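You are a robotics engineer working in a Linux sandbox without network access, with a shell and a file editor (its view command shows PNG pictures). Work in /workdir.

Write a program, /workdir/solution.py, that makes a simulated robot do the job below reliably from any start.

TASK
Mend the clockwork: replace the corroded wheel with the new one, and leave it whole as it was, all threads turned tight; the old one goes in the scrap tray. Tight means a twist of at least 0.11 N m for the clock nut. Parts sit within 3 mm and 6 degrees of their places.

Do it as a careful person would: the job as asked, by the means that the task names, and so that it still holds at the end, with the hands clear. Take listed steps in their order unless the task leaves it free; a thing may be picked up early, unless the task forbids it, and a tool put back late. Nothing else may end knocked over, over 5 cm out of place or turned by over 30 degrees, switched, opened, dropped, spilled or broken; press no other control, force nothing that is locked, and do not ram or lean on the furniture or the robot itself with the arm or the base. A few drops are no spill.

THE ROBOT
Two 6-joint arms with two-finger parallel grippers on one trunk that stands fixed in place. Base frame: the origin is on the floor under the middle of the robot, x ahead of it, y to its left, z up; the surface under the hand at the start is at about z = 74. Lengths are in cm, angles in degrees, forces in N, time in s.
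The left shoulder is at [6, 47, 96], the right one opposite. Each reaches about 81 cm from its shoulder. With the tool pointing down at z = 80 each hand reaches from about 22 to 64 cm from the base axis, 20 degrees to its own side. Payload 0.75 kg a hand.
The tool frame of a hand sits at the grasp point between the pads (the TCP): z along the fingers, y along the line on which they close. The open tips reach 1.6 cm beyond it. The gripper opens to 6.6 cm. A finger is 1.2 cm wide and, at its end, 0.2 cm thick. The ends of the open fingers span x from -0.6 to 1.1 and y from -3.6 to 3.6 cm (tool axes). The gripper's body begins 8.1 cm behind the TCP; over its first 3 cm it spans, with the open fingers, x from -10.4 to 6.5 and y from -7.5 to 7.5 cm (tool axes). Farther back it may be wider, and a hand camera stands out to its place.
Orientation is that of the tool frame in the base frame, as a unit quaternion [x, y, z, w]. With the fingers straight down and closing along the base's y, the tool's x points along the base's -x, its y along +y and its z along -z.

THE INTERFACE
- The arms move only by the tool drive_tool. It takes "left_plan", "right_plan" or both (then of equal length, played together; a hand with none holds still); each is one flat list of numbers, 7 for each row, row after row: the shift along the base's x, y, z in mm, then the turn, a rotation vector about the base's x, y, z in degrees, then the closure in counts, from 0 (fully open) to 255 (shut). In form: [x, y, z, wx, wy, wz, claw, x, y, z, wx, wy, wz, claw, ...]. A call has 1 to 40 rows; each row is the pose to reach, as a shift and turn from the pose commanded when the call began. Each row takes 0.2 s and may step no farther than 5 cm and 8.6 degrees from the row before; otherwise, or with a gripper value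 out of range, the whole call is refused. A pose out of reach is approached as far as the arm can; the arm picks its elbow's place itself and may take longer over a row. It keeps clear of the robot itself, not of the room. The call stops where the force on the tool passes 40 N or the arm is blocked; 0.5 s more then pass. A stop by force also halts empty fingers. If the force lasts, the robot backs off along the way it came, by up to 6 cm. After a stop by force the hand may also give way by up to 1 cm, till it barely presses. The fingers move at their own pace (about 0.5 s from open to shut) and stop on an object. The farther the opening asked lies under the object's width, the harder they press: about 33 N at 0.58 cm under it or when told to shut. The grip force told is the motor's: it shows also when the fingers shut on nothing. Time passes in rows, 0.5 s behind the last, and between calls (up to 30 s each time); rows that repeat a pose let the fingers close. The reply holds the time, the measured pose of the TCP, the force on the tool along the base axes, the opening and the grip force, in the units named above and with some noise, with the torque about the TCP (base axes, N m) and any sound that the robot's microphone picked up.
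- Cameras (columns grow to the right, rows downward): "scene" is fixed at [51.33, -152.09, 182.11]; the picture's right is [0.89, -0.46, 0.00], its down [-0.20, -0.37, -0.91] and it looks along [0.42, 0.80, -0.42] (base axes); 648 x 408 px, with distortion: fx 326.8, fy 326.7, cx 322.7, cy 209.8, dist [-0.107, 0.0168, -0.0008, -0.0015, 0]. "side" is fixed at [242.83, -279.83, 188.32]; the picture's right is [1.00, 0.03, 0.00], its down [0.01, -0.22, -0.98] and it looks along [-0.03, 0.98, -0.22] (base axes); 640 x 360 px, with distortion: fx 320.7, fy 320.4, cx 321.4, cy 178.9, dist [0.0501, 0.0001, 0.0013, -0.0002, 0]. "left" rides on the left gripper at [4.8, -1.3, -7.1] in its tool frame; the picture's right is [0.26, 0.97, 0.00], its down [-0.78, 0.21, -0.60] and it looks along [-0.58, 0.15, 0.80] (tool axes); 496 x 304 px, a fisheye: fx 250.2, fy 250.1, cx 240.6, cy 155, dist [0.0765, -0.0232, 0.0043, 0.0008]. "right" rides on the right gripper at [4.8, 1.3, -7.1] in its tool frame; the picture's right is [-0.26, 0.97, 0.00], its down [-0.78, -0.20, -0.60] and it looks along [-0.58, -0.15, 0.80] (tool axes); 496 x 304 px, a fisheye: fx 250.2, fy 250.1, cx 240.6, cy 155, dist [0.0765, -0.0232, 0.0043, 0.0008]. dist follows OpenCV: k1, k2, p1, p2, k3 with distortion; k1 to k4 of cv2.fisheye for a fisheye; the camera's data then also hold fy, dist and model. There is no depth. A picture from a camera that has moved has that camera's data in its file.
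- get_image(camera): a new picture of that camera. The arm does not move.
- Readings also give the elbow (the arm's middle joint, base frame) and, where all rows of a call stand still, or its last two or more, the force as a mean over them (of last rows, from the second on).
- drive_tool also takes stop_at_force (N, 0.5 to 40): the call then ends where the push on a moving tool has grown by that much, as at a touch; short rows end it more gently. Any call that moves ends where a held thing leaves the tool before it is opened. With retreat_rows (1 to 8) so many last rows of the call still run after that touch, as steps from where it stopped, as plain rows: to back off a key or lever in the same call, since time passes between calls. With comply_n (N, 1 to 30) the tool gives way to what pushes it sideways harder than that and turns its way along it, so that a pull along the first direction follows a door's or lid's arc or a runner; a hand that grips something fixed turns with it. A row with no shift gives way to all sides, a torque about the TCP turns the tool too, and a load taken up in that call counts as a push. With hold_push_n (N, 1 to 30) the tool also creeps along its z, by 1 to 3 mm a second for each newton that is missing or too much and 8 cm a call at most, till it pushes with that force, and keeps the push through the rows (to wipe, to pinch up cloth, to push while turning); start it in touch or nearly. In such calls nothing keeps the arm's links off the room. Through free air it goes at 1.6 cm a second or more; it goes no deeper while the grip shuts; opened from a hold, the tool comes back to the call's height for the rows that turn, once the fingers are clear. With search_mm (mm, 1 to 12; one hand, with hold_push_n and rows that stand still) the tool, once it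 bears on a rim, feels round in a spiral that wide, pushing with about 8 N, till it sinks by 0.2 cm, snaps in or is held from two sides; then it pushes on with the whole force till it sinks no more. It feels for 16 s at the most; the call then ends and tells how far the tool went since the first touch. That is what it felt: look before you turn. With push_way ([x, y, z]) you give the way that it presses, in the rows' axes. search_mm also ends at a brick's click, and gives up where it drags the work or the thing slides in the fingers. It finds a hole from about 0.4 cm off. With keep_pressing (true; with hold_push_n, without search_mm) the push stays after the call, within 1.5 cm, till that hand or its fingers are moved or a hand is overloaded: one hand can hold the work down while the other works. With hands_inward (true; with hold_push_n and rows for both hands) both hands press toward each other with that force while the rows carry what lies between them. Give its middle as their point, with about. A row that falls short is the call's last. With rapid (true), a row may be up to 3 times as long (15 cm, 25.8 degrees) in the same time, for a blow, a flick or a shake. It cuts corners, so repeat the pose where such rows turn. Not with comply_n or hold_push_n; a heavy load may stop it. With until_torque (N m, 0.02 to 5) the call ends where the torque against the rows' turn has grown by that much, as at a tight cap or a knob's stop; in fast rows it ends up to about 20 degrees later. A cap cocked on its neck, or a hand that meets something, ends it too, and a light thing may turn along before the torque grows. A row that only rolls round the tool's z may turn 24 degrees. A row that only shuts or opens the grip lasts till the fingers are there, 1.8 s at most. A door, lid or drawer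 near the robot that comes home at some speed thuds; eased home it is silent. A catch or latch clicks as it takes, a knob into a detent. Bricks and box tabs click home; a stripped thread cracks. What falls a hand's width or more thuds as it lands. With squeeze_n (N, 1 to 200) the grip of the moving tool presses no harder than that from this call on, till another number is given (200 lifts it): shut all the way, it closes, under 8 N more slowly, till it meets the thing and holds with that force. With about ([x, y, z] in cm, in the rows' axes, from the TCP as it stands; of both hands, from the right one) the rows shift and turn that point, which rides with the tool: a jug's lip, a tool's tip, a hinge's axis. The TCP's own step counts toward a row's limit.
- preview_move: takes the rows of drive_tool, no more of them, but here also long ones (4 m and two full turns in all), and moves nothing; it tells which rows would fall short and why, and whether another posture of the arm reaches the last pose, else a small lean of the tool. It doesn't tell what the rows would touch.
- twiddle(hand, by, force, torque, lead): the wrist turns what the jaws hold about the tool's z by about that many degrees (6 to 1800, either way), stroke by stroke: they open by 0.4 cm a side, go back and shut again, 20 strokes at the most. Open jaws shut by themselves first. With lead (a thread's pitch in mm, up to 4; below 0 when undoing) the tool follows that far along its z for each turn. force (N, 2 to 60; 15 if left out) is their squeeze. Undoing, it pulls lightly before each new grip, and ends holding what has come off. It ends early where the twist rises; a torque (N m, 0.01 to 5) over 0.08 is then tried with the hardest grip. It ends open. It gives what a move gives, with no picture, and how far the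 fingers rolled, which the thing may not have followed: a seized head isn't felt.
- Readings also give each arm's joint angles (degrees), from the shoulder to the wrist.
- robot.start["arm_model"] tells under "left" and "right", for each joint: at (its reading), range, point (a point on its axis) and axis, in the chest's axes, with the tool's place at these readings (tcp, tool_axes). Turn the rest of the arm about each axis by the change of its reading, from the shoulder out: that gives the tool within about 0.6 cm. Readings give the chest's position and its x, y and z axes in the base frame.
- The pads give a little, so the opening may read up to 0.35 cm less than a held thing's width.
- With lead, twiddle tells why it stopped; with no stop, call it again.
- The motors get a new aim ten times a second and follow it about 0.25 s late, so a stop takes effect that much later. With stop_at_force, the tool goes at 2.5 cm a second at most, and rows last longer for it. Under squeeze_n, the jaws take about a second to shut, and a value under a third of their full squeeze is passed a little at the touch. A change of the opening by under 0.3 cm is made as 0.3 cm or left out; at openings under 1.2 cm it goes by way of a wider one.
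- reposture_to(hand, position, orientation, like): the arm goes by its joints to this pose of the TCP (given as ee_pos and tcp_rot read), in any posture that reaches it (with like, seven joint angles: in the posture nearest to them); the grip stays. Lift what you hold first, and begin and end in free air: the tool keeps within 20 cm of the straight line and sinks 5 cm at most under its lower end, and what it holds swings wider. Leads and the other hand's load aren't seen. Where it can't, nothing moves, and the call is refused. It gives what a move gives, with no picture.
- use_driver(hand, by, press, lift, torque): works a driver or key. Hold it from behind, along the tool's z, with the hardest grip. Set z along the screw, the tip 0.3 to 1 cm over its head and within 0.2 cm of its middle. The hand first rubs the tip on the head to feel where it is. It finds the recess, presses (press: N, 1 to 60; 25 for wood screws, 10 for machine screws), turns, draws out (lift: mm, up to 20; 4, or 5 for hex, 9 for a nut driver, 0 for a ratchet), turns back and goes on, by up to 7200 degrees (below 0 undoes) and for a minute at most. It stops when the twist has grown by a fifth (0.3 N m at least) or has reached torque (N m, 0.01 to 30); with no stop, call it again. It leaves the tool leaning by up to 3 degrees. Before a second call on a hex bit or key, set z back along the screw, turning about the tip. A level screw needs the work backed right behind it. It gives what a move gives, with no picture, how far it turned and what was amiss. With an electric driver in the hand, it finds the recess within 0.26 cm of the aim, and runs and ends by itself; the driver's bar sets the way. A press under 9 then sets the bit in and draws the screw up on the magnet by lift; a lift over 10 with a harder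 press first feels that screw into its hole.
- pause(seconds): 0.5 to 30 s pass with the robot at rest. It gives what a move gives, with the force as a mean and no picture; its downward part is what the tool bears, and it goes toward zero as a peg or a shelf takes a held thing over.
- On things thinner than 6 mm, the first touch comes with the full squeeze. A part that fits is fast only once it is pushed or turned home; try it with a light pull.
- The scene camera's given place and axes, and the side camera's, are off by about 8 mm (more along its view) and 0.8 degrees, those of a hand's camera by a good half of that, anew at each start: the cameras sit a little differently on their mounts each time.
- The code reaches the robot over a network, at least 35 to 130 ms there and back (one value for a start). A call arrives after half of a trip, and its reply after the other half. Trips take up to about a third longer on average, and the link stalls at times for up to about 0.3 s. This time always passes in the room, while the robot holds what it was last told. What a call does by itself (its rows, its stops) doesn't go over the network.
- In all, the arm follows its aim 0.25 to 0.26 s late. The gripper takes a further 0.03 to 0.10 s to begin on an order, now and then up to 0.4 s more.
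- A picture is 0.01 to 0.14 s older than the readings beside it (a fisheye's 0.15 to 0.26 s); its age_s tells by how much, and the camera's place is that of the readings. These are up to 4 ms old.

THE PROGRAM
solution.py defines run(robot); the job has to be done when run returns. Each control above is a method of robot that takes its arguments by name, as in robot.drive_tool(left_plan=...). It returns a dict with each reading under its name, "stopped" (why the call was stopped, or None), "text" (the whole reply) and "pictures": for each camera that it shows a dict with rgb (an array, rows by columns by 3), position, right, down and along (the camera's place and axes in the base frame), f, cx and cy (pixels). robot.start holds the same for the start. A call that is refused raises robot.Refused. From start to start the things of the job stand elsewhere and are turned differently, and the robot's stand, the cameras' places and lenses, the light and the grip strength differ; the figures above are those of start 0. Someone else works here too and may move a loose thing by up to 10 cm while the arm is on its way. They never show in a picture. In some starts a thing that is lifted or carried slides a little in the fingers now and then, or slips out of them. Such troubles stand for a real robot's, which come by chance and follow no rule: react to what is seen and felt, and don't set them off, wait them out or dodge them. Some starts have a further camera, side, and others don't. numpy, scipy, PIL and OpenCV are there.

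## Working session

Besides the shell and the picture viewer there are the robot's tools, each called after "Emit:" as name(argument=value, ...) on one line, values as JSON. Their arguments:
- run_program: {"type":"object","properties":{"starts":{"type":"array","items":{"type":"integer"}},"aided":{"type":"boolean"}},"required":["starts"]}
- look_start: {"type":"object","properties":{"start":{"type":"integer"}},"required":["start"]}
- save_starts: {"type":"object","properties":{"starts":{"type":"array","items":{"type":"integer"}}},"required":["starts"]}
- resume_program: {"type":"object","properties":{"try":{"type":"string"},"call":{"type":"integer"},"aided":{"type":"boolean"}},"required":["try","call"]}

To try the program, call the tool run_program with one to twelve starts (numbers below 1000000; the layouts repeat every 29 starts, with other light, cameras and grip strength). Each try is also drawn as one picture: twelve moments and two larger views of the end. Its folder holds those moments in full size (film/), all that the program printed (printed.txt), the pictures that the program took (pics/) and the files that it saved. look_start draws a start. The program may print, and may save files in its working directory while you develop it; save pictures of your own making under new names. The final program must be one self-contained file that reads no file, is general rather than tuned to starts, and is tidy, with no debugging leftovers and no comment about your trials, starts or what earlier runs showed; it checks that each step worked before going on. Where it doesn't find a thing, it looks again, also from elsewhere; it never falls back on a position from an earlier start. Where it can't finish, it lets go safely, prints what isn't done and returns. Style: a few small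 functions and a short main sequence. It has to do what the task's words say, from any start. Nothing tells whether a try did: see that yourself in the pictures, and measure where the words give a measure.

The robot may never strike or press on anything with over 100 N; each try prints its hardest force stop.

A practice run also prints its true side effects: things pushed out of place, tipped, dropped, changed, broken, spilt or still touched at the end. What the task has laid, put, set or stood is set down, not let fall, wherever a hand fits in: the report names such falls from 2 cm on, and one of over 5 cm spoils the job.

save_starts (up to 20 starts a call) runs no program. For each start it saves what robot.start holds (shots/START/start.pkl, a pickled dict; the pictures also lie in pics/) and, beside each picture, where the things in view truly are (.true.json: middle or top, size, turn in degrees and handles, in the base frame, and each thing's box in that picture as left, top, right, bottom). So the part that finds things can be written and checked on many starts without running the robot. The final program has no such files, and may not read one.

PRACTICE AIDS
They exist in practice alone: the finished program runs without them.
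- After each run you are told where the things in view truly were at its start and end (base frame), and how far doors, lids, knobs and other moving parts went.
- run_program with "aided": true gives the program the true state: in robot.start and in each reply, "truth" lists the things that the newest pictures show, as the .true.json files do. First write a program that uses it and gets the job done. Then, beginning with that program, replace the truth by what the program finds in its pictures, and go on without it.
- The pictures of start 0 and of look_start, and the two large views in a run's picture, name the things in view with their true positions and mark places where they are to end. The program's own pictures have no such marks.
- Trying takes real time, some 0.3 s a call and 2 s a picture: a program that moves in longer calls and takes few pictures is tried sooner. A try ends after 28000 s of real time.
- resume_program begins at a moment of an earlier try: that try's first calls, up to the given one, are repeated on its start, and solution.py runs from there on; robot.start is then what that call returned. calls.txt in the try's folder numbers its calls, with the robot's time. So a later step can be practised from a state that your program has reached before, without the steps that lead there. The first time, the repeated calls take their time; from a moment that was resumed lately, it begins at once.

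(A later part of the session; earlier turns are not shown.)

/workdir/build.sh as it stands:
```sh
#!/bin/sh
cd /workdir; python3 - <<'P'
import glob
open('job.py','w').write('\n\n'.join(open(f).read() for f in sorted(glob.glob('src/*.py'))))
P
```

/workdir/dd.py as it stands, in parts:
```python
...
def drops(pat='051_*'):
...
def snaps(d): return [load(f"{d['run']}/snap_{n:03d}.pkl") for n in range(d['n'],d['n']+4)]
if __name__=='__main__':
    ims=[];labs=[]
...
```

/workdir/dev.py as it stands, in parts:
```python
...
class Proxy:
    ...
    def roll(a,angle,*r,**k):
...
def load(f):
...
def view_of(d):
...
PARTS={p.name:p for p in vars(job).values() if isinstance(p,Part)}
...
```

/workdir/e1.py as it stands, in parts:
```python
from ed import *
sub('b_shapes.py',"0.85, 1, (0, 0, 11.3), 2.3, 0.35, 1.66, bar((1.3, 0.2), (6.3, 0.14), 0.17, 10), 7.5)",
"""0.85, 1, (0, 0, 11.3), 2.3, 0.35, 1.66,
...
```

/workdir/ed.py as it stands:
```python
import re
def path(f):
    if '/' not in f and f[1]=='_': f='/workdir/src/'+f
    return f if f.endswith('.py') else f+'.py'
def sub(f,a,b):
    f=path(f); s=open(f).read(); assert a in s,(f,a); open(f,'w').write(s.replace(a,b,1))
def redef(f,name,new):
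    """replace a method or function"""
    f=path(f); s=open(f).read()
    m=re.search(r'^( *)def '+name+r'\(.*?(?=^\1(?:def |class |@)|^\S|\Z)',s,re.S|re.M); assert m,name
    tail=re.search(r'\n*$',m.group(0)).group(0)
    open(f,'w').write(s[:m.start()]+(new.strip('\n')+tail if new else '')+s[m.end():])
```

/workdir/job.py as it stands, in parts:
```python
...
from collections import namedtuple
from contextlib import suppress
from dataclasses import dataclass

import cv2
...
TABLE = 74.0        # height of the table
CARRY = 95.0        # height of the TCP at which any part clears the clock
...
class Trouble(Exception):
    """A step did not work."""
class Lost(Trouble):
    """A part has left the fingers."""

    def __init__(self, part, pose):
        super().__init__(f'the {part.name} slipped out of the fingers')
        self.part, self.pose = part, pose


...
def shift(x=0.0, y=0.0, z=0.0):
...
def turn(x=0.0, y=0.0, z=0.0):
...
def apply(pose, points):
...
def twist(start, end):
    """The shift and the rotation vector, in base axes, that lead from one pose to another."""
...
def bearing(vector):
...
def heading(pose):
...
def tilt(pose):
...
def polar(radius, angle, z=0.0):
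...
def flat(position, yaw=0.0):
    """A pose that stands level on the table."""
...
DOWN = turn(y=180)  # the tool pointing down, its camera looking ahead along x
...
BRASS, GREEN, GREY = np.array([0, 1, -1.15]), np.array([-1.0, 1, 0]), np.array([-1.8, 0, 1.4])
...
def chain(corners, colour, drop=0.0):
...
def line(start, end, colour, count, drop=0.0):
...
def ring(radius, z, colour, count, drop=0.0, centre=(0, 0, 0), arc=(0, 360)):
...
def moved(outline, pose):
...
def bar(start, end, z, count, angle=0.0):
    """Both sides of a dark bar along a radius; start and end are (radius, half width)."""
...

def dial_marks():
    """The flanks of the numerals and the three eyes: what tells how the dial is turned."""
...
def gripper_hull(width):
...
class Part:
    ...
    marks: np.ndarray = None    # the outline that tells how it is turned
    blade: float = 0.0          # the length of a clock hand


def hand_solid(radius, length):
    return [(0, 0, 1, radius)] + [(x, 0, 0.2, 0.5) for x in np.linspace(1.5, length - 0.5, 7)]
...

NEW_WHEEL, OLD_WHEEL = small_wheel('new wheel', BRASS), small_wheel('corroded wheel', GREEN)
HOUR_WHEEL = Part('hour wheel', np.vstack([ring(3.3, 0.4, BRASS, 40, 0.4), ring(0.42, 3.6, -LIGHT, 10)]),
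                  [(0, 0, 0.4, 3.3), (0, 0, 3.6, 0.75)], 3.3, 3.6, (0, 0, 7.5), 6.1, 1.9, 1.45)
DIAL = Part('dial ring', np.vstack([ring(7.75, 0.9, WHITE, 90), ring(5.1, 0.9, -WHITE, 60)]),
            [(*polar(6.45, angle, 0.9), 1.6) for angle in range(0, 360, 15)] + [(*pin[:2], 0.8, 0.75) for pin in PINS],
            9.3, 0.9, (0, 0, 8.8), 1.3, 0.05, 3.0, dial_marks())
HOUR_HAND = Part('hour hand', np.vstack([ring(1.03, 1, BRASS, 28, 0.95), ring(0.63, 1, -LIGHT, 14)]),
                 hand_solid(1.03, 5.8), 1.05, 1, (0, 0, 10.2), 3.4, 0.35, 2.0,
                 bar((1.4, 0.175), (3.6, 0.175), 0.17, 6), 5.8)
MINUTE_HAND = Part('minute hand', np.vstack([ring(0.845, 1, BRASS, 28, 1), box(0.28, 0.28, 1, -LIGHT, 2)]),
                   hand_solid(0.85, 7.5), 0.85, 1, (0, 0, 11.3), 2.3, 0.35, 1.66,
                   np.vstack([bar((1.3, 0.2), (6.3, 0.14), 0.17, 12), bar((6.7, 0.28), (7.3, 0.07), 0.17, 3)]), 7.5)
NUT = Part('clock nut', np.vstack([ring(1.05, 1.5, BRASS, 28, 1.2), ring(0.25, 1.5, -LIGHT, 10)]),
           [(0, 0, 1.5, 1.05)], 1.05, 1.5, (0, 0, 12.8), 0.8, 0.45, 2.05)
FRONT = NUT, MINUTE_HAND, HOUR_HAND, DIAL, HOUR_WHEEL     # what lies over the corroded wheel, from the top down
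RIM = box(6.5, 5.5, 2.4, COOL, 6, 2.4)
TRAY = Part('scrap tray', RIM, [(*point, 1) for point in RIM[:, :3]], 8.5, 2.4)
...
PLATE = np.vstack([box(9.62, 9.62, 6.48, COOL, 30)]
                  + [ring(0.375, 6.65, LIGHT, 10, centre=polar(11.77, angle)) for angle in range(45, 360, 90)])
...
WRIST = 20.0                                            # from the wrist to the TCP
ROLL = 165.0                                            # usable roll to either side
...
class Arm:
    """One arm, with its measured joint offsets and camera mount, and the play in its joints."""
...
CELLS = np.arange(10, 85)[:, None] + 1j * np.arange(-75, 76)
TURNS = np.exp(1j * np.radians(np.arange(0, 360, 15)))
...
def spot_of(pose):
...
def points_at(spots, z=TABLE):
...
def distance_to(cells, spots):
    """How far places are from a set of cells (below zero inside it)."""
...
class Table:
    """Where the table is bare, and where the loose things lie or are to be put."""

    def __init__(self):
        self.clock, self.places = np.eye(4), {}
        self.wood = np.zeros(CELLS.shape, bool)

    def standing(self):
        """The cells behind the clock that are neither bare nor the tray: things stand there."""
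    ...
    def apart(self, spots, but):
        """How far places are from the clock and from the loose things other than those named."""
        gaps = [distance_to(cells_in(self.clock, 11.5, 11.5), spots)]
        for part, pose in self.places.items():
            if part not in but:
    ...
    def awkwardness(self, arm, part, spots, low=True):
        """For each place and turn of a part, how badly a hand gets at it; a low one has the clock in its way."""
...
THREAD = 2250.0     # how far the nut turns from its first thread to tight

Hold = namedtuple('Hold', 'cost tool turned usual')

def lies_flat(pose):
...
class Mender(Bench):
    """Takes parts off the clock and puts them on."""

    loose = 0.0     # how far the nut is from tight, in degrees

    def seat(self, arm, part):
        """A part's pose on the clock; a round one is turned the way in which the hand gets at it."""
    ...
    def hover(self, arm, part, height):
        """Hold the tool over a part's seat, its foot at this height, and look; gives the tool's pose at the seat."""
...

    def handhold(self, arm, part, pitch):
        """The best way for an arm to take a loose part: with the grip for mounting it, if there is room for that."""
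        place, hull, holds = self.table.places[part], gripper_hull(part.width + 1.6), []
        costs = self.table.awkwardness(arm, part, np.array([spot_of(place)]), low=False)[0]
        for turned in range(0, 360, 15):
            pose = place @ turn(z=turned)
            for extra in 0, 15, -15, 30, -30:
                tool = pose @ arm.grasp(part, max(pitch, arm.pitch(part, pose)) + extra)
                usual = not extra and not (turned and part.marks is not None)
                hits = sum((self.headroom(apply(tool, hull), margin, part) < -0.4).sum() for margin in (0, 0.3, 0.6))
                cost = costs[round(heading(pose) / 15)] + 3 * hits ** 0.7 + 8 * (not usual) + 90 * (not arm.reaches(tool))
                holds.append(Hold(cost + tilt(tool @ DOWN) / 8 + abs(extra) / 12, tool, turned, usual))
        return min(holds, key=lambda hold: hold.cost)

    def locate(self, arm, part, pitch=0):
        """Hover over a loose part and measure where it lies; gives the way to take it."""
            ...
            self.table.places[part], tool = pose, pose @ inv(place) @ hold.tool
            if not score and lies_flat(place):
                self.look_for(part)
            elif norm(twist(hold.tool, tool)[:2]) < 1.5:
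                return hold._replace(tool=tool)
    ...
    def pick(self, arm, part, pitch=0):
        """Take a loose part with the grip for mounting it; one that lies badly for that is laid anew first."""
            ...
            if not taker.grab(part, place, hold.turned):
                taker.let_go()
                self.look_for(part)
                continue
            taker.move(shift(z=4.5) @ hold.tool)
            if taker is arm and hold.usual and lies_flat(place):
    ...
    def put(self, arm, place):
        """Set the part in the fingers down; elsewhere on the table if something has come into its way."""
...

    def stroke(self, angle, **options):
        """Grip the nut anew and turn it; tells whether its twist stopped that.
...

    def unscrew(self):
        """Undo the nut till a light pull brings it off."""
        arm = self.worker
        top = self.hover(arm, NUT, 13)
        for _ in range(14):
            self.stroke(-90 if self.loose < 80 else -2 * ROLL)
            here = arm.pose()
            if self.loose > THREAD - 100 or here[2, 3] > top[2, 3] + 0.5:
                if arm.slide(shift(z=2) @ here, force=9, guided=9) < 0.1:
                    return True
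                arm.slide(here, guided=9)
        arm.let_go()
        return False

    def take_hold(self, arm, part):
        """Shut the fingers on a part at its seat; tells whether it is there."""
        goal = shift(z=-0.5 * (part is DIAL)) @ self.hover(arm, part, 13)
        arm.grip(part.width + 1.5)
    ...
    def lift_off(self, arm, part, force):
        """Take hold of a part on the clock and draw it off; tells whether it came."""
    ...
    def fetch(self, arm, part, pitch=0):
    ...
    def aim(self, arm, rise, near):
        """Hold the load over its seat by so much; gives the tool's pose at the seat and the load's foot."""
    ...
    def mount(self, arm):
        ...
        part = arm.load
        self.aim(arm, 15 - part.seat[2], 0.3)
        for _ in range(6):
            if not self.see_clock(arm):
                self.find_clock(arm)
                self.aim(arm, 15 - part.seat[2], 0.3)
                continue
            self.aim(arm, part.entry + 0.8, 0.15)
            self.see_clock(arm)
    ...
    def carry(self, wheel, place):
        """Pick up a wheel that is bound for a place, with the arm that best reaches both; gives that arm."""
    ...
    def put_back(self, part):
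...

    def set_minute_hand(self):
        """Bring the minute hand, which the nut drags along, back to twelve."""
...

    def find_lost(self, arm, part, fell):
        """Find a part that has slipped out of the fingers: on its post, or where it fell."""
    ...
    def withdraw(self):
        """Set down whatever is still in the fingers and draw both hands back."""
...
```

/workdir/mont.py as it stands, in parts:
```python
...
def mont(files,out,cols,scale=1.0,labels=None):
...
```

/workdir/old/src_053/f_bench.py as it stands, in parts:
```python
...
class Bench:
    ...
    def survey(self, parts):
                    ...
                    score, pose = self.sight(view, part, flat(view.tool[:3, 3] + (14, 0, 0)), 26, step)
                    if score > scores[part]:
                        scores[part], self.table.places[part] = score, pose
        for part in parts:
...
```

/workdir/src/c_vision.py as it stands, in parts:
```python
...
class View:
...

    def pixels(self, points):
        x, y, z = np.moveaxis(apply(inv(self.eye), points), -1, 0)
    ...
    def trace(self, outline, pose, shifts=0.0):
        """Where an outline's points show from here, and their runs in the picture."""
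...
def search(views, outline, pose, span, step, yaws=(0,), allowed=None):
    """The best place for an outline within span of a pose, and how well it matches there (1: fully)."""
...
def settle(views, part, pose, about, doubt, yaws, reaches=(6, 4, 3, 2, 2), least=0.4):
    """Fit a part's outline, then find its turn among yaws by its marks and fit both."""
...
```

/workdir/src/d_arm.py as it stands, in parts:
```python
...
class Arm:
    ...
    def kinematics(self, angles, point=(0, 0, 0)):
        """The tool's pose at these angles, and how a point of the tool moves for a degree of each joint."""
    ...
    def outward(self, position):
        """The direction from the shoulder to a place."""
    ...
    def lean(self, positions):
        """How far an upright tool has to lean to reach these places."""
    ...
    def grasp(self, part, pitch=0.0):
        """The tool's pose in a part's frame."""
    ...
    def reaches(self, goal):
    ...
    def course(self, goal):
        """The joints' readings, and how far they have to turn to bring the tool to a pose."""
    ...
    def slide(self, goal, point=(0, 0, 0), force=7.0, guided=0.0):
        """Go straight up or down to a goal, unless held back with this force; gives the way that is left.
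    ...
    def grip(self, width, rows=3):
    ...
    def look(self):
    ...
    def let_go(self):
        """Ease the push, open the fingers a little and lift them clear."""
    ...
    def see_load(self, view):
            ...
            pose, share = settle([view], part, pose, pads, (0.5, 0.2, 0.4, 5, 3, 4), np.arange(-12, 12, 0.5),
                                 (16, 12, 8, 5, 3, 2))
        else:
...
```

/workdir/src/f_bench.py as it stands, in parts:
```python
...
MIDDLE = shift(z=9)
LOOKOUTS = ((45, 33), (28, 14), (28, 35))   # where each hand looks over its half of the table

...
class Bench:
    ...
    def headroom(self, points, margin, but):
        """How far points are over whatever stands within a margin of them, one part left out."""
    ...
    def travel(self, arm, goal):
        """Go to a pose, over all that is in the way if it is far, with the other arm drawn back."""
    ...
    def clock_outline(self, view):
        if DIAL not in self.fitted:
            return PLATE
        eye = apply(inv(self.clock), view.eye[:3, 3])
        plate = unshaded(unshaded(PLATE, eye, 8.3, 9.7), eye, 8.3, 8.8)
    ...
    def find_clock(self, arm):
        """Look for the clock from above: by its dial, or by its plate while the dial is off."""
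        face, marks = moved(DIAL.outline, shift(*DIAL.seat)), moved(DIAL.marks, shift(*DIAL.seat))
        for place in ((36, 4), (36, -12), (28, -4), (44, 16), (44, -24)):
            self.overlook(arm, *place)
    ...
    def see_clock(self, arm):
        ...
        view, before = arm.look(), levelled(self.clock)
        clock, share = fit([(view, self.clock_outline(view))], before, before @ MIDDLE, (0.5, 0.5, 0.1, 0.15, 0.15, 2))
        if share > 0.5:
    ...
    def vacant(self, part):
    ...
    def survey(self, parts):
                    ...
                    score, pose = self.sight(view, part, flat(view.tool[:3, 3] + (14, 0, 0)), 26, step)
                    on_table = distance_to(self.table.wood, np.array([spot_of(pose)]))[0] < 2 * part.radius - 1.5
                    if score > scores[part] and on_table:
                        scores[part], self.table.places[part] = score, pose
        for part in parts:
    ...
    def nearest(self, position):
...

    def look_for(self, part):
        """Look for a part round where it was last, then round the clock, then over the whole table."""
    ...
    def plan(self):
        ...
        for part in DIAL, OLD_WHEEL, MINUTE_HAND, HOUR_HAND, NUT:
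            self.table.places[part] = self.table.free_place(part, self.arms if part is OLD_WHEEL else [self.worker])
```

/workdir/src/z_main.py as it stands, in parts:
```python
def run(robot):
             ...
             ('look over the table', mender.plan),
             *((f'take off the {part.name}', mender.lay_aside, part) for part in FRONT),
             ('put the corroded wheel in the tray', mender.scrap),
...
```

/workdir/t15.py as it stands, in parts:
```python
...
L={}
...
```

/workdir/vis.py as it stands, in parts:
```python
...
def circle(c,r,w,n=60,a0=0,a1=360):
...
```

```bash
cd /workdir && cat > /tmp/e.py <<'E'
import sys; sys.path.insert(0,'/workdir')
from ed import *
# hour wheel in the clock's outline
sub('f_bench','''        if DIAL not in self.fitted:
            return PLATE
''','''        if HOUR_WHEEL not in self.fitted:
            return PLATE
        if DIAL not in self.fitted:
            return np.vstack([PLATE, moved(HOUR_WHEEL.outline[:40], shift(*HOUR_WHEEL.seat))])
''')
sub('f_bench','(0.5, 0.5, 0.1, 0.15, 0.15, 2))','(0.5, 0.5, 0.1, 0.15, 0.15, 0.3))')
sub('f_bench','for place in ((36, 4), (36, -12), (28, -4), (44, 16), (44, -24)):','for place in (36, 4), (30, -6), (40, 20), (28, 14):')
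sub('d_arm','(16, 12, 8, 5, 3, 2))','(16, 12, 8, 5, 3, 2), 0.15)')
sub('g_work','''        self.aim(arm, 15 - part.seat[2], 0.3)
        for _ in range(6):
            if not self.see_clock(arm):
                self.find_clock(arm)
                self.aim(arm, 15 - part.seat[2], 0.3)
                continue
''','''        for _ in range(8):
            self.aim(arm, 15 - part.seat[2], 0.3)
            if not self.see_clock(arm):
                self.find_clock(arm)
                continue
''')
# planned places apart from real ones
sub('e_table','''    """Where the table is bare, and where the loose things lie or are to be put."""

    def __init__(self):
        self.clock, self.places = np.eye(4), {}
''','''    """Where the table is bare, where the loose things lie, and the room kept for those that are to come."""

    def __init__(self):
        self.clock, self.places, self.kept = np.eye(4), {}, {}
''')
sub('e_table','for part, pose in self.places.items():','for part, pose in {**self.kept, **self.places}.items():')
redef('e_table','free_place','''
    def best_place(self, part, arms, turned=0, but=()):
        """The best bare place for a part that these arms get at, also with a grip turned by so much, and its cost."""
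        spots = CELLS[self.wood & (CELLS.real < self.clock[0, 3] + 14)]
        body = spots[:, None, None] + TURNS[:, None] * np.linspace(0, part.blade, 3)
        gap = np.minimum(self.apart(body, [part, *but]), distance_to(self.standing(), body)) - part.radius
        gap = np.minimum(gap, distance_to(~self.wood, body) - min(part.radius, 4.5)).min(-1)
        spots, gap = spots[gap.max(1) > 0.5], gap[gap.max(1) > 0.5]
        if not len(spots):
            return None, np.inf
        cost = 6 * np.maximum(0, 2.8 - gap) + 0.1 * abs(spots - spot_of(self.clock))[:, None]
        cost += 0.3 * np.maximum(0, spots.real - self.clock[0, 3] - 3)[:, None]
        for arm in arms:
            awkward = self.awkwardness(arm, part, spots)
            cost += awkward.min(1, keepdims=True) if part.marks is None else np.maximum(awkward, np.roll(awkward, -turned // 15, 1))
        where, way = np.unravel_index(cost.argmin(), cost.shape)
        return flat(points_at(spots[where]), np.degrees(np.angle(TURNS[way]))), cost.min()

    def free_place(self, part, arms, turned=0, but=()):
        place, cost = self.best_place(part, arms, turned, but)
        if cost > 150:
            raise Trouble(f'there is no room for the {part.name}')
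        return place
''')
redef('f_bench','plan','')
sub('g_work','''    def stroke(self''','''    def make_room(self):
        """Keep a place for each part that comes off; the new wheel gives way if the dial fits nowhere else."""
        table, arms = self.table, [self.worker]
        self.survey([TRAY, NEW_WHEEL])
        crowded = table.best_place(DIAL, arms)[1] > 25
        table.kept[DIAL] = table.free_place(DIAL, arms, but=[NEW_WHEEL] if crowded else [])
        if crowded:
            place = table.free_place(NEW_WHEEL, arms)
            self.put(self.carry(NEW_WHEEL, place), place)
        for part in OLD_WHEEL, MINUTE_HAND, HOUR_HAND, NUT:
            table.kept[part] = table.free_place(part, self.arms if part is OLD_WHEEL else arms)

    def stroke(self''')
E
python3 /tmp/e.py && ./build.sh && tail -5 src/f_bench.py && cat > t17.py <<'E'
from t15 import *
for k in sorted(L):
    for f,b in L[k][-2:]:
        t=b.table; t.places={p:t.places[p] for p in (TRAY,NEW_WHEEL)}; t.kept={}
        c,c2=t.best_place(DIAL,[b.worker])[1],t.best_place(DIAL,[b.worker],but=[NEW_WHEEL])[1]
        if c>c2+2: print(k,f,round(c,1),round(c2,1))
E
python3 t17.py; python3 - <<'E'
from dev import *
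from mont import mont
ims=[]
for n in 27,29,30,32:
    d=load(f'/workdir/runs/053_start75/snap_{n:03d}.pkl'); v=view_of(d); c=np.array([50.9,11.5,81.6]); p=v.pixels(c); R=2.5*260/norm(v.eye[:3,3]-c)
    ims.append(cv2.warpAffine(d['pic']['rgb'][...,::-1],np.array([[R/150,0,p[0]-R],[0,R/150,p[1]-R]]),(300,300),flags=cv2.WARP_INVERSE_MAP|cv2.INTER_CUBIC))
mont(ims,'/workdir/v/m1.png',4,1,['']*4)
E
```

```text
        arm.grip(6.6)
        score, self.table.places[TRAY] = self.sight(arm.look(), TRAY, tray, 12, 0.75)
        if not score:
            self.survey([TRAY])

7 runs/052_start65/state_plan.pkl 13.4 2.5
22 runs/050_start51/state_plan.pkl 11.2 2.5
22 runs/053_start80/state_plan.pkl 297.6 2.5
```

View /workdir/v/m1.png

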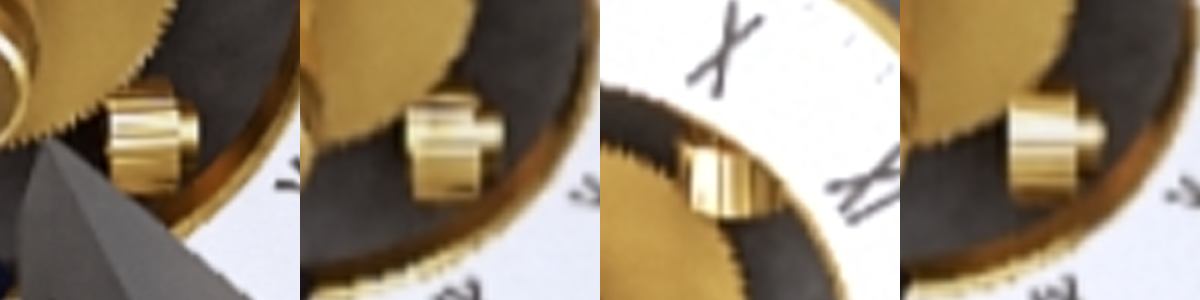

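```bash
cd /workdir && python3 - <<'E'
from dev import *
s=pickle.load(open('shots/0/start.pkl','rb')); print(s['arm_model']['left']['range'],s['arm_model']['right']['range'])
class R: start=s
a=Arm(R,'left')
for d in 32,40,48:
  for nm,T in ('down',np.eye(4)),('out48',turn(y=-48)),('in35',turn(y=35)),('side45',turn(x=45)),('out48 roll90',turn(y=-48)@turn(z=90)):
    g=flat(a.shoulder+polar(d,-20),-20)@shift(z=2.5)@T@DOWN
    st,w=a.course(g); print(d,nm,a.reaches(g),st+w,twist(a.kinematics(st+w)[0],g).round(1))
E
```

```text
[[-175.0, 175.0], [-104.0, 70.0], [0.0, 0.0], [2.0, 178.0], [-175.0, 175.0], [-105.0, 126.0], [-175.0, 175.0]] [[-175.0, 175.0], [-104.0, 70.0], [0.0, 0.0], [2.0, 178.0], [-175.0, 175.0], [-105.0, 126.0], [-175.0, 175.0]]
32 down True [-20.01  20.7  127.45  -0.02  31.89   0.04] [ 0.  0.  0.  0. -0. -0.]
32 out48 True [ -19.98   27.67  156.22  180.02   51.85 -165.  ] [  0.    0.   -0.  -10.4   3.8  10. ]
32 in35 True [-20.    39.43  99.25  -0.02  76.36   0.05] [ 0.  0.  0.  0. -0. -0.]
32 side45 True [-43.8   34.02 119.74  48.65  59.48 -61.92] [ 0.  0. -0.  0. -0. -0.]
32 out48 roll90 True [-19.93  27.69 156.23 180.12  51.91  90.03] [ 0.  0.  0.  0. -0. -0.]
40 down True [-20.    30.05 108.58  -0.02  41.42   0.04] [ 0.  0.  0.  0. -0. -0.]
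40 out48 True [ -19.99   28.93  140.61  180.01   37.49 -165.  ] [  0.    0.   -0.  -10.4   3.8  10. ]
40 in35 True [-20.    50.92  74.59  -0.02  89.53   0.05] [ 0.  0.  0.  0. -0. -0.]
40 side45 True [-39.44  41.45 101.43  47.31  65.08 -51.06] [ 0. -0. -0.  0. -0.  0.]
40 out48 roll90 True [-19.95  28.94 140.62 180.12  37.55  89.99] [ 0.  0.  0.  0. -0. -0.]
48 down True [-20.    41.04  86.41  -0.02  52.59   0.05] [ 0.  0.  0.  0. -0. -0.]
48 out48 True [ -19.99   33.88  123.58  180.     25.41 -165.  ] [  0.    0.   -0.  -10.4   3.8  10. ]
48 in35 False [-20.    67.54  39.13  -0.02 105.87   0.04] [ 0.   0.   0.   0.9  2.3 -0. ]
48 side45 True [-36.39  51.45  78.89  45.41  72.24 -39.76] [ 0. -0.  0. -0. -0.  0.]
48 out48 roll90 True [-19.97  33.89 123.58 180.15  25.47  89.94] [ 0.  0.  0.  0. -0. -0.]
```

```bash
cd /workdir && cat > /tmp/e.py <<'E'
import sys; sys.path.insert(0,'/workdir')
from ed import *
sub('a_geometry','from dataclasses import dataclass','from dataclasses import dataclass, replace')
sub('a_geometry','''    """A part has left the fingers."""
''','''    """A part has left the fingers, or is not where it lay."""
''')
sub('a_geometry',"slipped out of the fingers')","is lost')")
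sub('b_shapes','''def dial_marks():''','''def stump(radius, start, end, z, count):
    """The flanks and the far end of a brass cylinder that lies along y."""
    arch = chain([(x, end, z + rise) for x, rise, _ in (polar(radius, angle) for angle in range(30, 151, 24))], BRASS)
    arch[:, 9] = 2 * (arch[:, 2] - z)
    return np.vstack([line((radius, start, z), (radius, end, z), BRASS, count), arch,
                      line((-radius, end, z), (-radius, start, z), BRASS, count)])


def dial_marks():''')
sub('b_shapes','''    blade: float = 0.0          # the length of a clock hand
''','''    blade: float = 0.0          # the length of a clock hand
    upright: 'Part' = None      # of a part that has toppled: the same on its foot
    lean: tuple = (0, 0)        # and how the tool has to lean for it to tip back
''')
sub('b_shapes','''NEW_WHEEL, OLD_WHEEL = small''','''def toppled(part):
    """The nut or a clock hand on its head, and on its side with its foot toward y."""
    radius, half = part.radius, 0.5 if part.blade else 0.575
    body = stump(radius, 0, half, radius, 2)
    on_head = replace(part, upright=part, lean=(0, -48))
    on_side = replace(on_head, outline=np.vstack([body, moved(body, turn(z=180))]), solid=[(0, 0, 2 * radius, radius)],
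                      height=2 * radius, tips=0.6, width=part.height, lean=(-48, 0))
    if not part.blade:
        on_head.outline = np.vstack([ring(radius, 2 * half, BRASS, 28, 2 * half), part.outline[28:]])
        return [on_head, replace(on_side, marks=stump(0.6, half, part.height - half, radius, 1))]
    on_head.marks = moved(part.marks, shift(z=0.83))
    edge = moved(bar((1.4, 0.12), (part.marks[:, 0].max(), 0.12), 0, 8), turn(y=6))
    return [on_head] + [replace(on_side, marks=moved(edge, shift(0, 0.41, radius) @ turn(z=way)), blade=blade)
                        for way, blade in ((0, part.blade), (180, -part.blade))]


NEW_WHEEL, OLD_WHEEL = small''')
sub('b_shapes','''RIM = box''','''TOPPLED = {part: toppled(part) for part in (NUT, MINUTE_HAND, HOUR_HAND)}
RIM = box''')
E
python3 /tmp/e.py && ./build.sh && cat > t18.py <<'E'
from dd import *
def cases():
    for d in drops():
        if PARTS[d['part']].radius>2: continue
        b=pickle.load(open(d['run']+'/state_plan.pkl','rb'))[2]; b.clock=d['clock']; b.fitted=d['fitted']; b.table.places={p:T for p,T in d['places'].items() if p not in b.fitted}
        S=snaps(d); yield d['id'],b,PARTS[d['part']],[S[1],S[2],S[3]],d['fell'][:3,3],d['truth']
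    for run,n,name in ('052_start62',25,'clock nut'),('052_start63',25,'clock nut'),('052_start64',29,'hour hand'),('052_start66',27,'minute hand'),('052_start67',25,'clock nut'),('053_start75',28,'clock nut'):
        b=pickle.load(open(f'runs/{run}/state_plan.pkl','rb'))[2]; part=PARTS[name]; b.fitted-=set(FRONT[:FRONT.index(part)+1]); b.table.places={}
        S=[load(f'runs/{run}/snap_{k:03d}.pkl') for k in range(n,n+3)]; t=[s['truth'][name] for s in S if name in s['truth']][0]
        yield run,b,part,S,(S[0]['tool']+S[2]['tool'])[:3,3]/2,t
def kind(s): return 'up  ' if not s.upright else 'head' if s.lean[1] else 'side'
def finds(b,views,part,around,span):
    out=[]
    for shape in part,*TOPPLED[part]:
        yaws=range(0,180,22) if shape.lean[0] else (0,)
        G=[search(views,shape.outline,flat(around)@shift(z=z),span,0.3,yaws,b.vacant(part)) for z in (0,1.5,3,5,6.6,7.8,9.7,11.5)]
        for g,s0 in sorted(G,key=lambda f:-f[1])[:4]:
            p,sh=settle(views,shape,g,g,(1,1,1,10,10,10),range(360),(4,3,2,2),0.35)
            o=shape.outline if shape.marks is None else np.vstack([shape.outline,shape.marks])
            m=search(views,o,p,0,0.15,allowed=b.vacant(part))[1]; out.append((sh*m,shape,p,s0,sh,m))
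    return sorted(out,key=lambda r:-r[0])
if __name__=='__main__':
  for id,b,part,S,around,t in cases():
    if len(sys.argv)>1 and sys.argv[1]=='bad' and t['tilt']<20: continue
    if len(sys.argv)>1 and sys.argv[1]=='good' and t['tilt']>=20: continue
    t0=time.time(); R=finds(b,[view_of(s) for s in S],part,around,14)
    print(id,part.name,t['centre'],'tilt',t['tilt'],'%.0fs'%(time.time()-t0)); seen=set()
    for sc,shape,p,s0,sh,m in R:
        if shape not in seen and sc>0.1: seen.add(shape); print('    ',kind(shape),'%.2f'%sc,p[:3,3].round(1),'yaw %.0f tilt %.0f'%(heading(p),tilt(p)),'(%.2f %.2f %.2f)'%(s0,sh,m))
E
python3 t18.py bad
```

```text
45:30 minute hand [45.2, -5.3, 81.2] tilt 90 22s
     side 0.27 [47.7 -3.4 80.7] yaw -145 tilt 0 (0.68 0.49 0.56)
     up   0.15 [51.3 -0.7 83.6] yaw -168 tilt 5 (0.59 0.34 0.45)
     head 0.15 [51.3 -0.8 83.6] yaw -166 tilt 4 (0.59 0.35 0.43)
55:25 clock nut [43.9, -9.9, 81.6] tilt 90 11s
     side 0.15 [55.2 -8.1 83.9] yaw 51 tilt 7 (0.65 0.30 0.50)
     up   0.12 [ 50.9 -16.2  81.5] yaw -0 tilt 5 (0.52 0.28 0.44)
     head 0.12 [ 50.6 -16.   82. ] yaw 0 tilt 5 (0.56 0.26 0.46)
58:35 hour hand [32.5, -6.8, 74.5] tilt 180 22s
     head 0.88 [34.2 -8.8 74.2] yaw 117 tilt 4 (0.94 0.88 1.00)
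     up   0.71 [34.1 -8.7 74.3] yaw 118 tilt 3 (0.94 0.75 0.96)
     side 0.41 [ 49.8 -25.   73.7] yaw -93 tilt 17 (0.61 0.60 0.68)
     side 0.14 [ 41.6 -12.4  84.8] yaw -118 tilt 8 (0.61 0.37 0.38)
60:35 hour hand [40.9, 19.7, 75.4] tilt 164 24s
     head 0.86 [41.5 21.6 74.5] yaw -113 tilt 14 (0.89 0.89 0.96)
     up   0.70 [41.5 21.7 74.4] yaw -115 tilt 8 (0.89 0.81 0.86)
     side 0.29 [48.3 28.  74. ] yaw 159 tilt 2 (0.79 0.41 0.70)
     side 0.24 [48.6 27.9 73.5] yaw -80 tilt 12 (0.79 0.46 0.53)
61:35 hour hand [41.5, -22.1, 74.8] tilt 90 27s
     side 0.77 [ 39.4 -21.5  74.2] yaw -4 tilt 0 (0.70 0.84 0.92)
     side 0.26 [ 39.4 -21.5  74.2] yaw -168 tilt 4 (0.70 0.48 0.54)
     up   0.13 [ 44.1 -14.3  83.1] yaw 158 tilt 5 (0.52 0.34 0.37)
     head 0.11 [ 44.1 -14.3  83.2] yaw 169 tilt 4 (0.52 0.30 0.36)
052_start62 clock nut [38.0, 29.1, 75.0] tilt 90 13s
     side 0.25 [38.4 28.5 74.2] yaw 113 tilt 3 (0.83 0.47 0.54)
     up   0.18 [38.  28.8 73.7] yaw -1 tilt 10 (0.52 0.46 0.40)
     head 0.15 [38.6 28.7 74.3] yaw 0 tilt 9 (0.50 0.32 0.45)
052_start63 clock nut [44.4, 13.9, 82.4] tilt 54 12s
     up   0.24 [30.7  4.6 73.7] yaw 0 tilt 1 (0.62 0.45 0.53)
     side 0.19 [44.7 13.1 82. ] yaw 33 tilt 12 (0.59 0.37 0.52)
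     head 0.18 [31.2  5.1 74.7] yaw -0 tilt 5 (0.47 0.41 0.43)
052_start64 hour hand [37.2, -13.9, 83.5] tilt 90 22s
     side 0.41 [ 32.7 -29.6  73.4] yaw -147 tilt 14 (0.71 0.63 0.65)
     side 0.22 [ 36.9 -15.7  80.6] yaw 100 tilt 5 (0.83 0.40 0.55)
     up   0.15 [ 37.1 -15.3  80.6] yaw 117 tilt 14 (0.55 0.36 0.42)
052_start66 minute hand [47.7, -11.4, 82.9] tilt 90 22s
     up   0.15 [ 46.1 -17.5  83.5] yaw 169 tilt 2 (0.51 0.34 0.43)
     head 0.14 [ 46.1 -17.6  83.5] yaw 173 tilt 7 (0.51 0.34 0.42)
052_start67 clock nut [45.6, -12.7, 82.6] tilt 65 12s
     side 0.20 [ 45.6 -11.4  81.6] yaw -138 tilt 4 (0.49 0.43 0.48)
     head 0.17 [49.5 -9.5 85.3] yaw -1 tilt 12 (0.46 0.37 0.45)
     up   0.14 [ 45.5 -11.2  82.2] yaw 0 tilt 8 (0.45 0.33 0.42)
053_start75 clock nut [50.9, 10.9, 81.6] tilt 90 11s
     up   0.16 [41.7  1.2 77.2] yaw -0 tilt 1 (0.51 0.39 0.40)
     side 0.15 [41.3  1.1 76.6] yaw 3 tilt 3 (0.46 0.31 0.47)
     head 0.15 [41.7  1.2 77.4] yaw 0 tilt 2 (0.54 0.35 0.42)
```

```bash
cd /workdir && cat > t19.py <<'E'
from t18 import *
from dv import draw
def crops(views,shape,p,R0=2.5,N=240):
    ims=[]
    for v in views:
        c=apply(p,(0,0,shape.height/2)); q=v.pixels(c); R=R0*260/norm(v.eye[:3,3]-c)
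        im=cv2.warpAffine(v.lens['rgb'][...,::-1],np.array([[2*R/N,0,q[0]-R],[0,2*R/N,q[1]-R]]),(N,N),flags=cv2.WARP_INVERSE_MAP|cv2.INTER_CUBIC)
        for o,col in (shape.outline,(255,0,0)),(shape.marks,(0,0,255)):
            if o is not None:
                for x in v.trace(o,p)[1]: cv2.circle(im,tuple(((x-q+R)*N/2/R).round().astype(int)),2,col,-1)
        ims.append(im)
    return ims
if __name__=='__main__':
  ims=[]
  for id,b,part,S,around,t in cases():
    if id not in sys.argv: continue
    V=[view_of(s) for s in S]; R=[r for r in finds(b,V,part,around,14) if kind(r[1])=='side']; ims+=crops(V,R[0][1],R[0][2])
  mont(ims,'v/m1.png',6,1,['']*len(ims))
E
python3 t19.py 052_start62 58:35 052_start64 45:30 052_start67 61:35
```

```text
(no output)
```

View /workdir/v/m1.png

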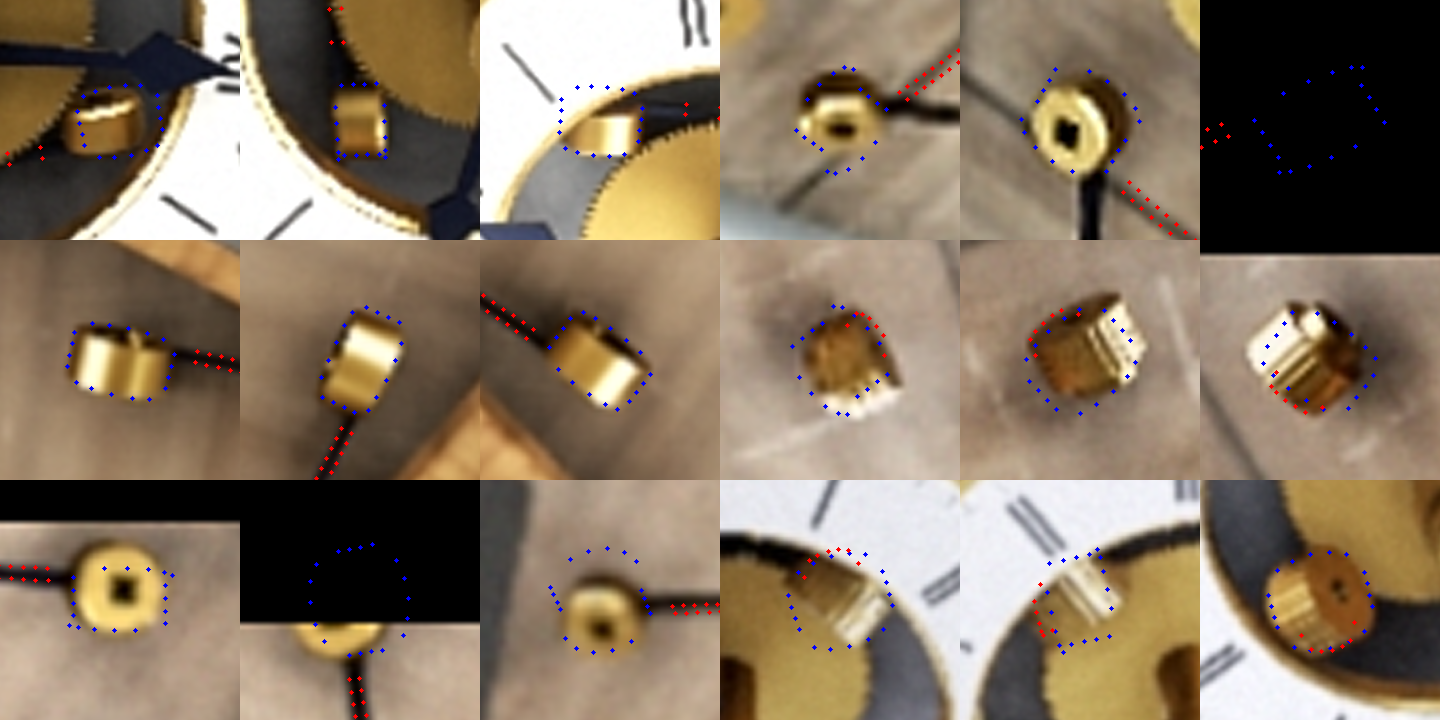

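```bash
cd /workdir && cat > /tmp/e.py <<'E'
import sys; sys.path.insert(0,'/workdir')
from ed import *
sub('a_geometry','from contextlib import suppress\n','from contextlib import suppress\nfrom copy import copy\n')
sub('c_vision','''    def pixels(self, points):''','''    def gilded(self):
        """The same view with its glare given the colour of brass."""
        view = copy(self)
        view.rgb = self.rgb - np.maximum(self.rgb[..., 1:2] - 205, 0) * np.float32([0, 0, 2])
        return view

    def pixels(self, points):''')
redef('f_bench','hunt','''
    def circle(self, around, back, height):
        """Views of a place from three sides, from as near this height over it as there is room for."""
        arm, views = self.nearest(around), []
        for yaw in 90, 0, -90:
            pose = shift(*around) @ turn(z=arm.outward(around) + yaw) @ shift(x=-back, z=height) @ DOWN
            room = self.headroom(apply(pose, gripper_hull(6.6)), 2, None).min()
            self.travel(arm, shift(z=max(0, 3 - room)) @ pose)
            arm.grip(6.6)
            views.append(arm.look())
        return views

    def hunt(self, views, part, around, span):
        """The best match for a part near a place, at any height, level, tilted or toppled: score, shape and pose."""
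        finds, wide, vacant = [(0.0, part, flat(around))], part.radius > 2, self.vacant(part)
        for shape in part, *TOPPLED.get(part, ()):
            seen, yaws = ([view.gilded() for view in views], range(0, 180, 22)) if shape.lean[0] else (views, (0,))
            leans = [np.eye(4)] + [turn(*polar(28, way)) for way in range(0, 360, 45) if wide]
            guesses = [search(seen, shape.outline[::len(shape.outline) // 60 + 1], flat(around) @ shift(z=z) @ lean, span,
                              np.clip(part.radius / 4, 0.3, 0.9), yaws, vacant) for z in LEVELS for lean in leans]
            for guess, _ in sorted(guesses, key=lambda found: -found[1])[:8 if wide else 4]:
                pose, share = settle(seen, shape, guess, guess, (1, 1, 1, 10, 10, 10), range(360),
                                     (12, 8, 6) * wide + (4, 3, 2, 2), 0.18 if wide else 0.3)
                outline = shape.outline if wide or shape.marks is None else np.vstack([shape.outline, shape.marks])
                finds.append((share * search(seen, outline, pose, 0, 0.15, allowed=vacant)[1], shape, pose))
        return max(finds, key=lambda found: found[0])
''')
redef('f_bench','look_for','''
    def look_for(self, part, last):
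        """Look for a part round where it was last, then round the clock; gives the shape in which it lies there."""
        for around in [last, *self.clock[:2, 3] + HAUNTS]:
            score, _, pose = self.hunt(self.circle((*around, TABLE), 7, CARRY - TABLE), part, around, 14)
            if score < 0.18:
                continue
            around = pose[:3, 3]
            score, shape, pose = self.hunt(self.circle(around, 0, 5 + part.radius), part, around, 2)
            if score > (0.18 if part is DIAL else 0.35):
                level = pose[2, 3] < TABLE + 0.9 and tilt(pose) * part.radius < 15
                self.table.places[shape] = flat(pose[:3, 3], heading(pose)) if level else pose
                return shape
''')
sub('f_bench','''LOOKOUTS = ''','''LEVELS = (0, 1.5, 3, 5, 6.6, 7.8, 9.7, 11.5)  # the heights at which a fallen part is looked for
HAUNTS = np.array([(0, 0), (-14, 0), (0, 19), (0, -19), (-10, 32), (-10, -32), (10, 0)])    # and where, from the clock
LOOKOUTS = ''')
sub('f_bench','''                    on_table = distance_to(self.table.wood, np.array([spot_of(pose)]))[0] < 2 * part.radius - 1.5
                    if score > scores[part] and on_table:
''','''                    if score > scores[part]:
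''')
redef('g_work','handhold','''
    def handhold(self, arm, part, pitch):
        """The best way for an arm to take a loose part: with the grip for mounting it, if there is room for that."""
        place, hull, holds = self.table.places[part], gripper_hull(part.width + 1.6), []
        costs = self.table.awkwardness(arm, part, np.array([spot_of(place)]), low=False)[0]
        for turned in range(0, 360, 180 if part.lean[0] else 15):
            pose = place @ turn(z=turned)
            for extra in 0, 15, -15, 30, -30:
                tool = pose @ arm.grasp(part, arm.pitch(part, pose, pitch) + extra)
                usual = not extra and not (turned and part.marks is not None) or part.lean[0]
                hits = sum((self.headroom(apply(tool, hull), margin, part) < -0.4).sum() for margin in (0, 0.3, 0.6))
                cost = costs[round(heading(pose) / 15)] + 3 * hits ** 0.7 + 8 * (not usual) + 90 * arm.strained(tool)
                holds.append(Hold(cost + tilt(tool @ DOWN) / 8 + abs(extra) / 12, tool, turned, usual, hits))
        return min(holds, key=lambda hold: hold.cost)
''')
sub('g_work',"'cost tool turned usual'","'cost tool turned usual hits'")
redef('d_arm','pitch','''
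    def strained(self, goal):
        """Whether a pose is out of reach, or has the wrist nearly straight."""
        wrist = apply(goal, (0, 0, -WRIST)) - self.shoulder
        forearm = turn(z=bearing(wrist)) @ turn(y=100 - 1.3 * norm(wrist[:2]))
        return not self.reaches(goal) or (inv(forearm) @ goal)[2, 2] > -0.2

    def pitch(self, part, pose, least=0):
        """How far the tool has to lean forward to lift a part from this pose."""
        return next((k for k in range(least, 45) if self.reaches(shift(z=2) @ pose @ self.grasp(part, k))), 45)
''')
sub('g_work','''            if not score and lies_flat(place):
                self.look_for(part)
            elif norm''','''            if not score and lies_flat(place) and not part.upright:
                raise Lost(part, place)
            if norm''')
sub('g_work','''                taker.let_go()
                self.look_for(part)
                continue
''','''                raise Lost(part, place)
''')
redef('g_work','find_lost','''
    def tip_back(self, shape):
        """Take a toppled part and let it tip toward its foot on a bare place; gives that place."""
        arm, part = self.nearest(self.table.places[shape][:3, 3]), shape.upright
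        self.pick(arm, shape, -30 if shape.lean[1] else 0)
        place, middle = self.table.free_place(part, [arm]), apply(arm.held, (0, 0, shape.height / 2))
        leaning = turn(*np.multiply(shape.lean, (np.sign(arm.held[1, 1]), 1))) @ DOWN @ shift(*-middle)
        goals = [place @ shift(z=1.6) @ turn(z=yaw) @ leaning for yaw in range(0, 360, 15)]
        goal = min(goals, key=lambda tool: abs(arm.course(tool)[1]).sum() / 100 + 9 * arm.strained(tool)
                   - min(0, self.headroom(apply(tool, gripper_hull(3)), 2, shape).min()))
        self.travel(arm, shift(z=3) @ goal)
        arm.slide(goal, middle)
        arm.let_go()
        del self.table.places[shape]
        return place

    def recover(self, part, last):
        """Find a lost part, on its post or elsewhere, and see that it stands on its foot where a hand gets at it."""
        arm = self.worker
        if part in TOPPLED and abs(spot_of(last) - spot_of(self.clock)) < 3:
            seated = self.take_hold(arm, part)
            arm.let_go()
            if seated:
                return self.fitted.add(part)
        for _ in range(8):
            shape = self.look_for(part, last[:2, 3])
            last = self.table.places.get(shape, last)
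            if part in TOPPLED and HOUR_WHEEL in self.fitted and (not shape or self.handhold(arm, shape, 0).hits > 4):
                self.strip()
                self.table.places.pop(shape, None)
            elif not shape:
                raise Trouble(f'the {part.name} was not found')
            elif shape.upright:
                last = self.tip_back(shape)
            else:
                offset = twist(self.seat(arm, part), last)
                if norm(offset[:3]) < 0.6 and (part is not DIAL or norm(offset[3:]) < 4):
                    self.fitted.add(part)
                return
        raise Trouble(f'the {part.name} does not stay on its foot')
''')
redef('g_work','attempt','''
    def attempt(self, step):
        """Do a step; if a part gets lost in it, recover that and take the step up again."""
        lost = {}
        for _ in range(15):
            try:
                for part in reversed([*lost]):
                    self.recover(part, lost[part])
                    del lost[part]
                return step(self)
            except Lost as loss:
                self.busy.let_go()
                self.fitted.discard(loss.part)
                self.table.places.pop(loss.part, None)
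                lost[loss.part.upright or loss.part] = loss.pose
        raise Trouble('the parts keep getting lost')
''')
redef('g_work','lay_aside','''
    def strip(self):
        """Take off all that lies over the small wheel and lay it on the table, the hour wheel inside the dial."""
        places = self.table.places
        for part in FRONT:
            if part in self.fitted or part in places and not lies_flat(places[part]):
                self.fetch(self.worker, part)
                self.put(self.worker, places[DIAL] if part is HOUR_WHEEL else self.table.free_place(part, [self.worker]))
                self.locate(self.worker, part)
''')
sub('g_work','''    def set_minute_hand(self):''','''    def rebuild(self):
        """Put the front back, from the lowest part up that is not in its place."""
        steps = {HOUR_HAND: self.fit_hour_hand, NUT: self.fit_nut}
        self.finished &= self.fitted
        for part in reversed(FRONT):
            if part not in self.finished:
                steps[part]() if part in steps else self.put_back(part)
                self.finished |= {part}

    def set_minute_hand(self):''')
sub('g_work','''    loose = 0.0     # how far the nut is from tight, in degrees
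''','''    loose = 0.0                 # how far the nut is from tight, in degrees
    finished = frozenset()      # the parts of the front that are back in their places
''')
redef('g_work','unscrew','''
    def unscrew(self):
        """Undo the nut till a light pull brings it off."""
        arm = self.worker
        if self.loose > THREAD - 100 and self.lift_off(arm, NUT, 9):
            return True
        top = self.hover(arm, NUT, 13)
        for _ in range(14):
            self.stroke(-90 if self.loose < 80 else -2 * ROLL)
            here = arm.pose()
            if self.loose > THREAD - 100 or here[2, 3] > top[2, 3] + 0.5:
                if arm.slide(shift(z=2) @ here, force=9, guided=9) < 0.1:
                    return True
                arm.slide(here, guided=9)
        arm.let_go()
        return False
''')
open('/workdir/src/z_main.py','w').write('''STEPS = {'measure the arms': Mender.measure_arms,
         'make room on the table': Mender.make_room,
         'take off the nut, the hands, the dial and the hour wheel': Mender.strip,
         'put the corroded wheel in the tray': Mender.scrap,
         'fit the new wheel': Mender.fit_wheel,
         'put the front back and tighten the nut': Mender.rebuild,
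         'set the minute hand to twelve': Mender.set_minute_hand}


def run(robot):
    mender, left = Mender(robot), list(STEPS)
    try:
        for name, step in STEPS.items():
            mender.attempt(step)
            left.remove(name)
        print('The clock is mended.')
    except (Trouble, robot.Refused) as trouble:
        print(f'Stopped: {trouble}. Not done: {"; ".join(left)}.')
    mender.withdraw()
''')
E
python3 /tmp/e.py && ./build.sh && python3 -c "import job"
```

```text
(no output)
```

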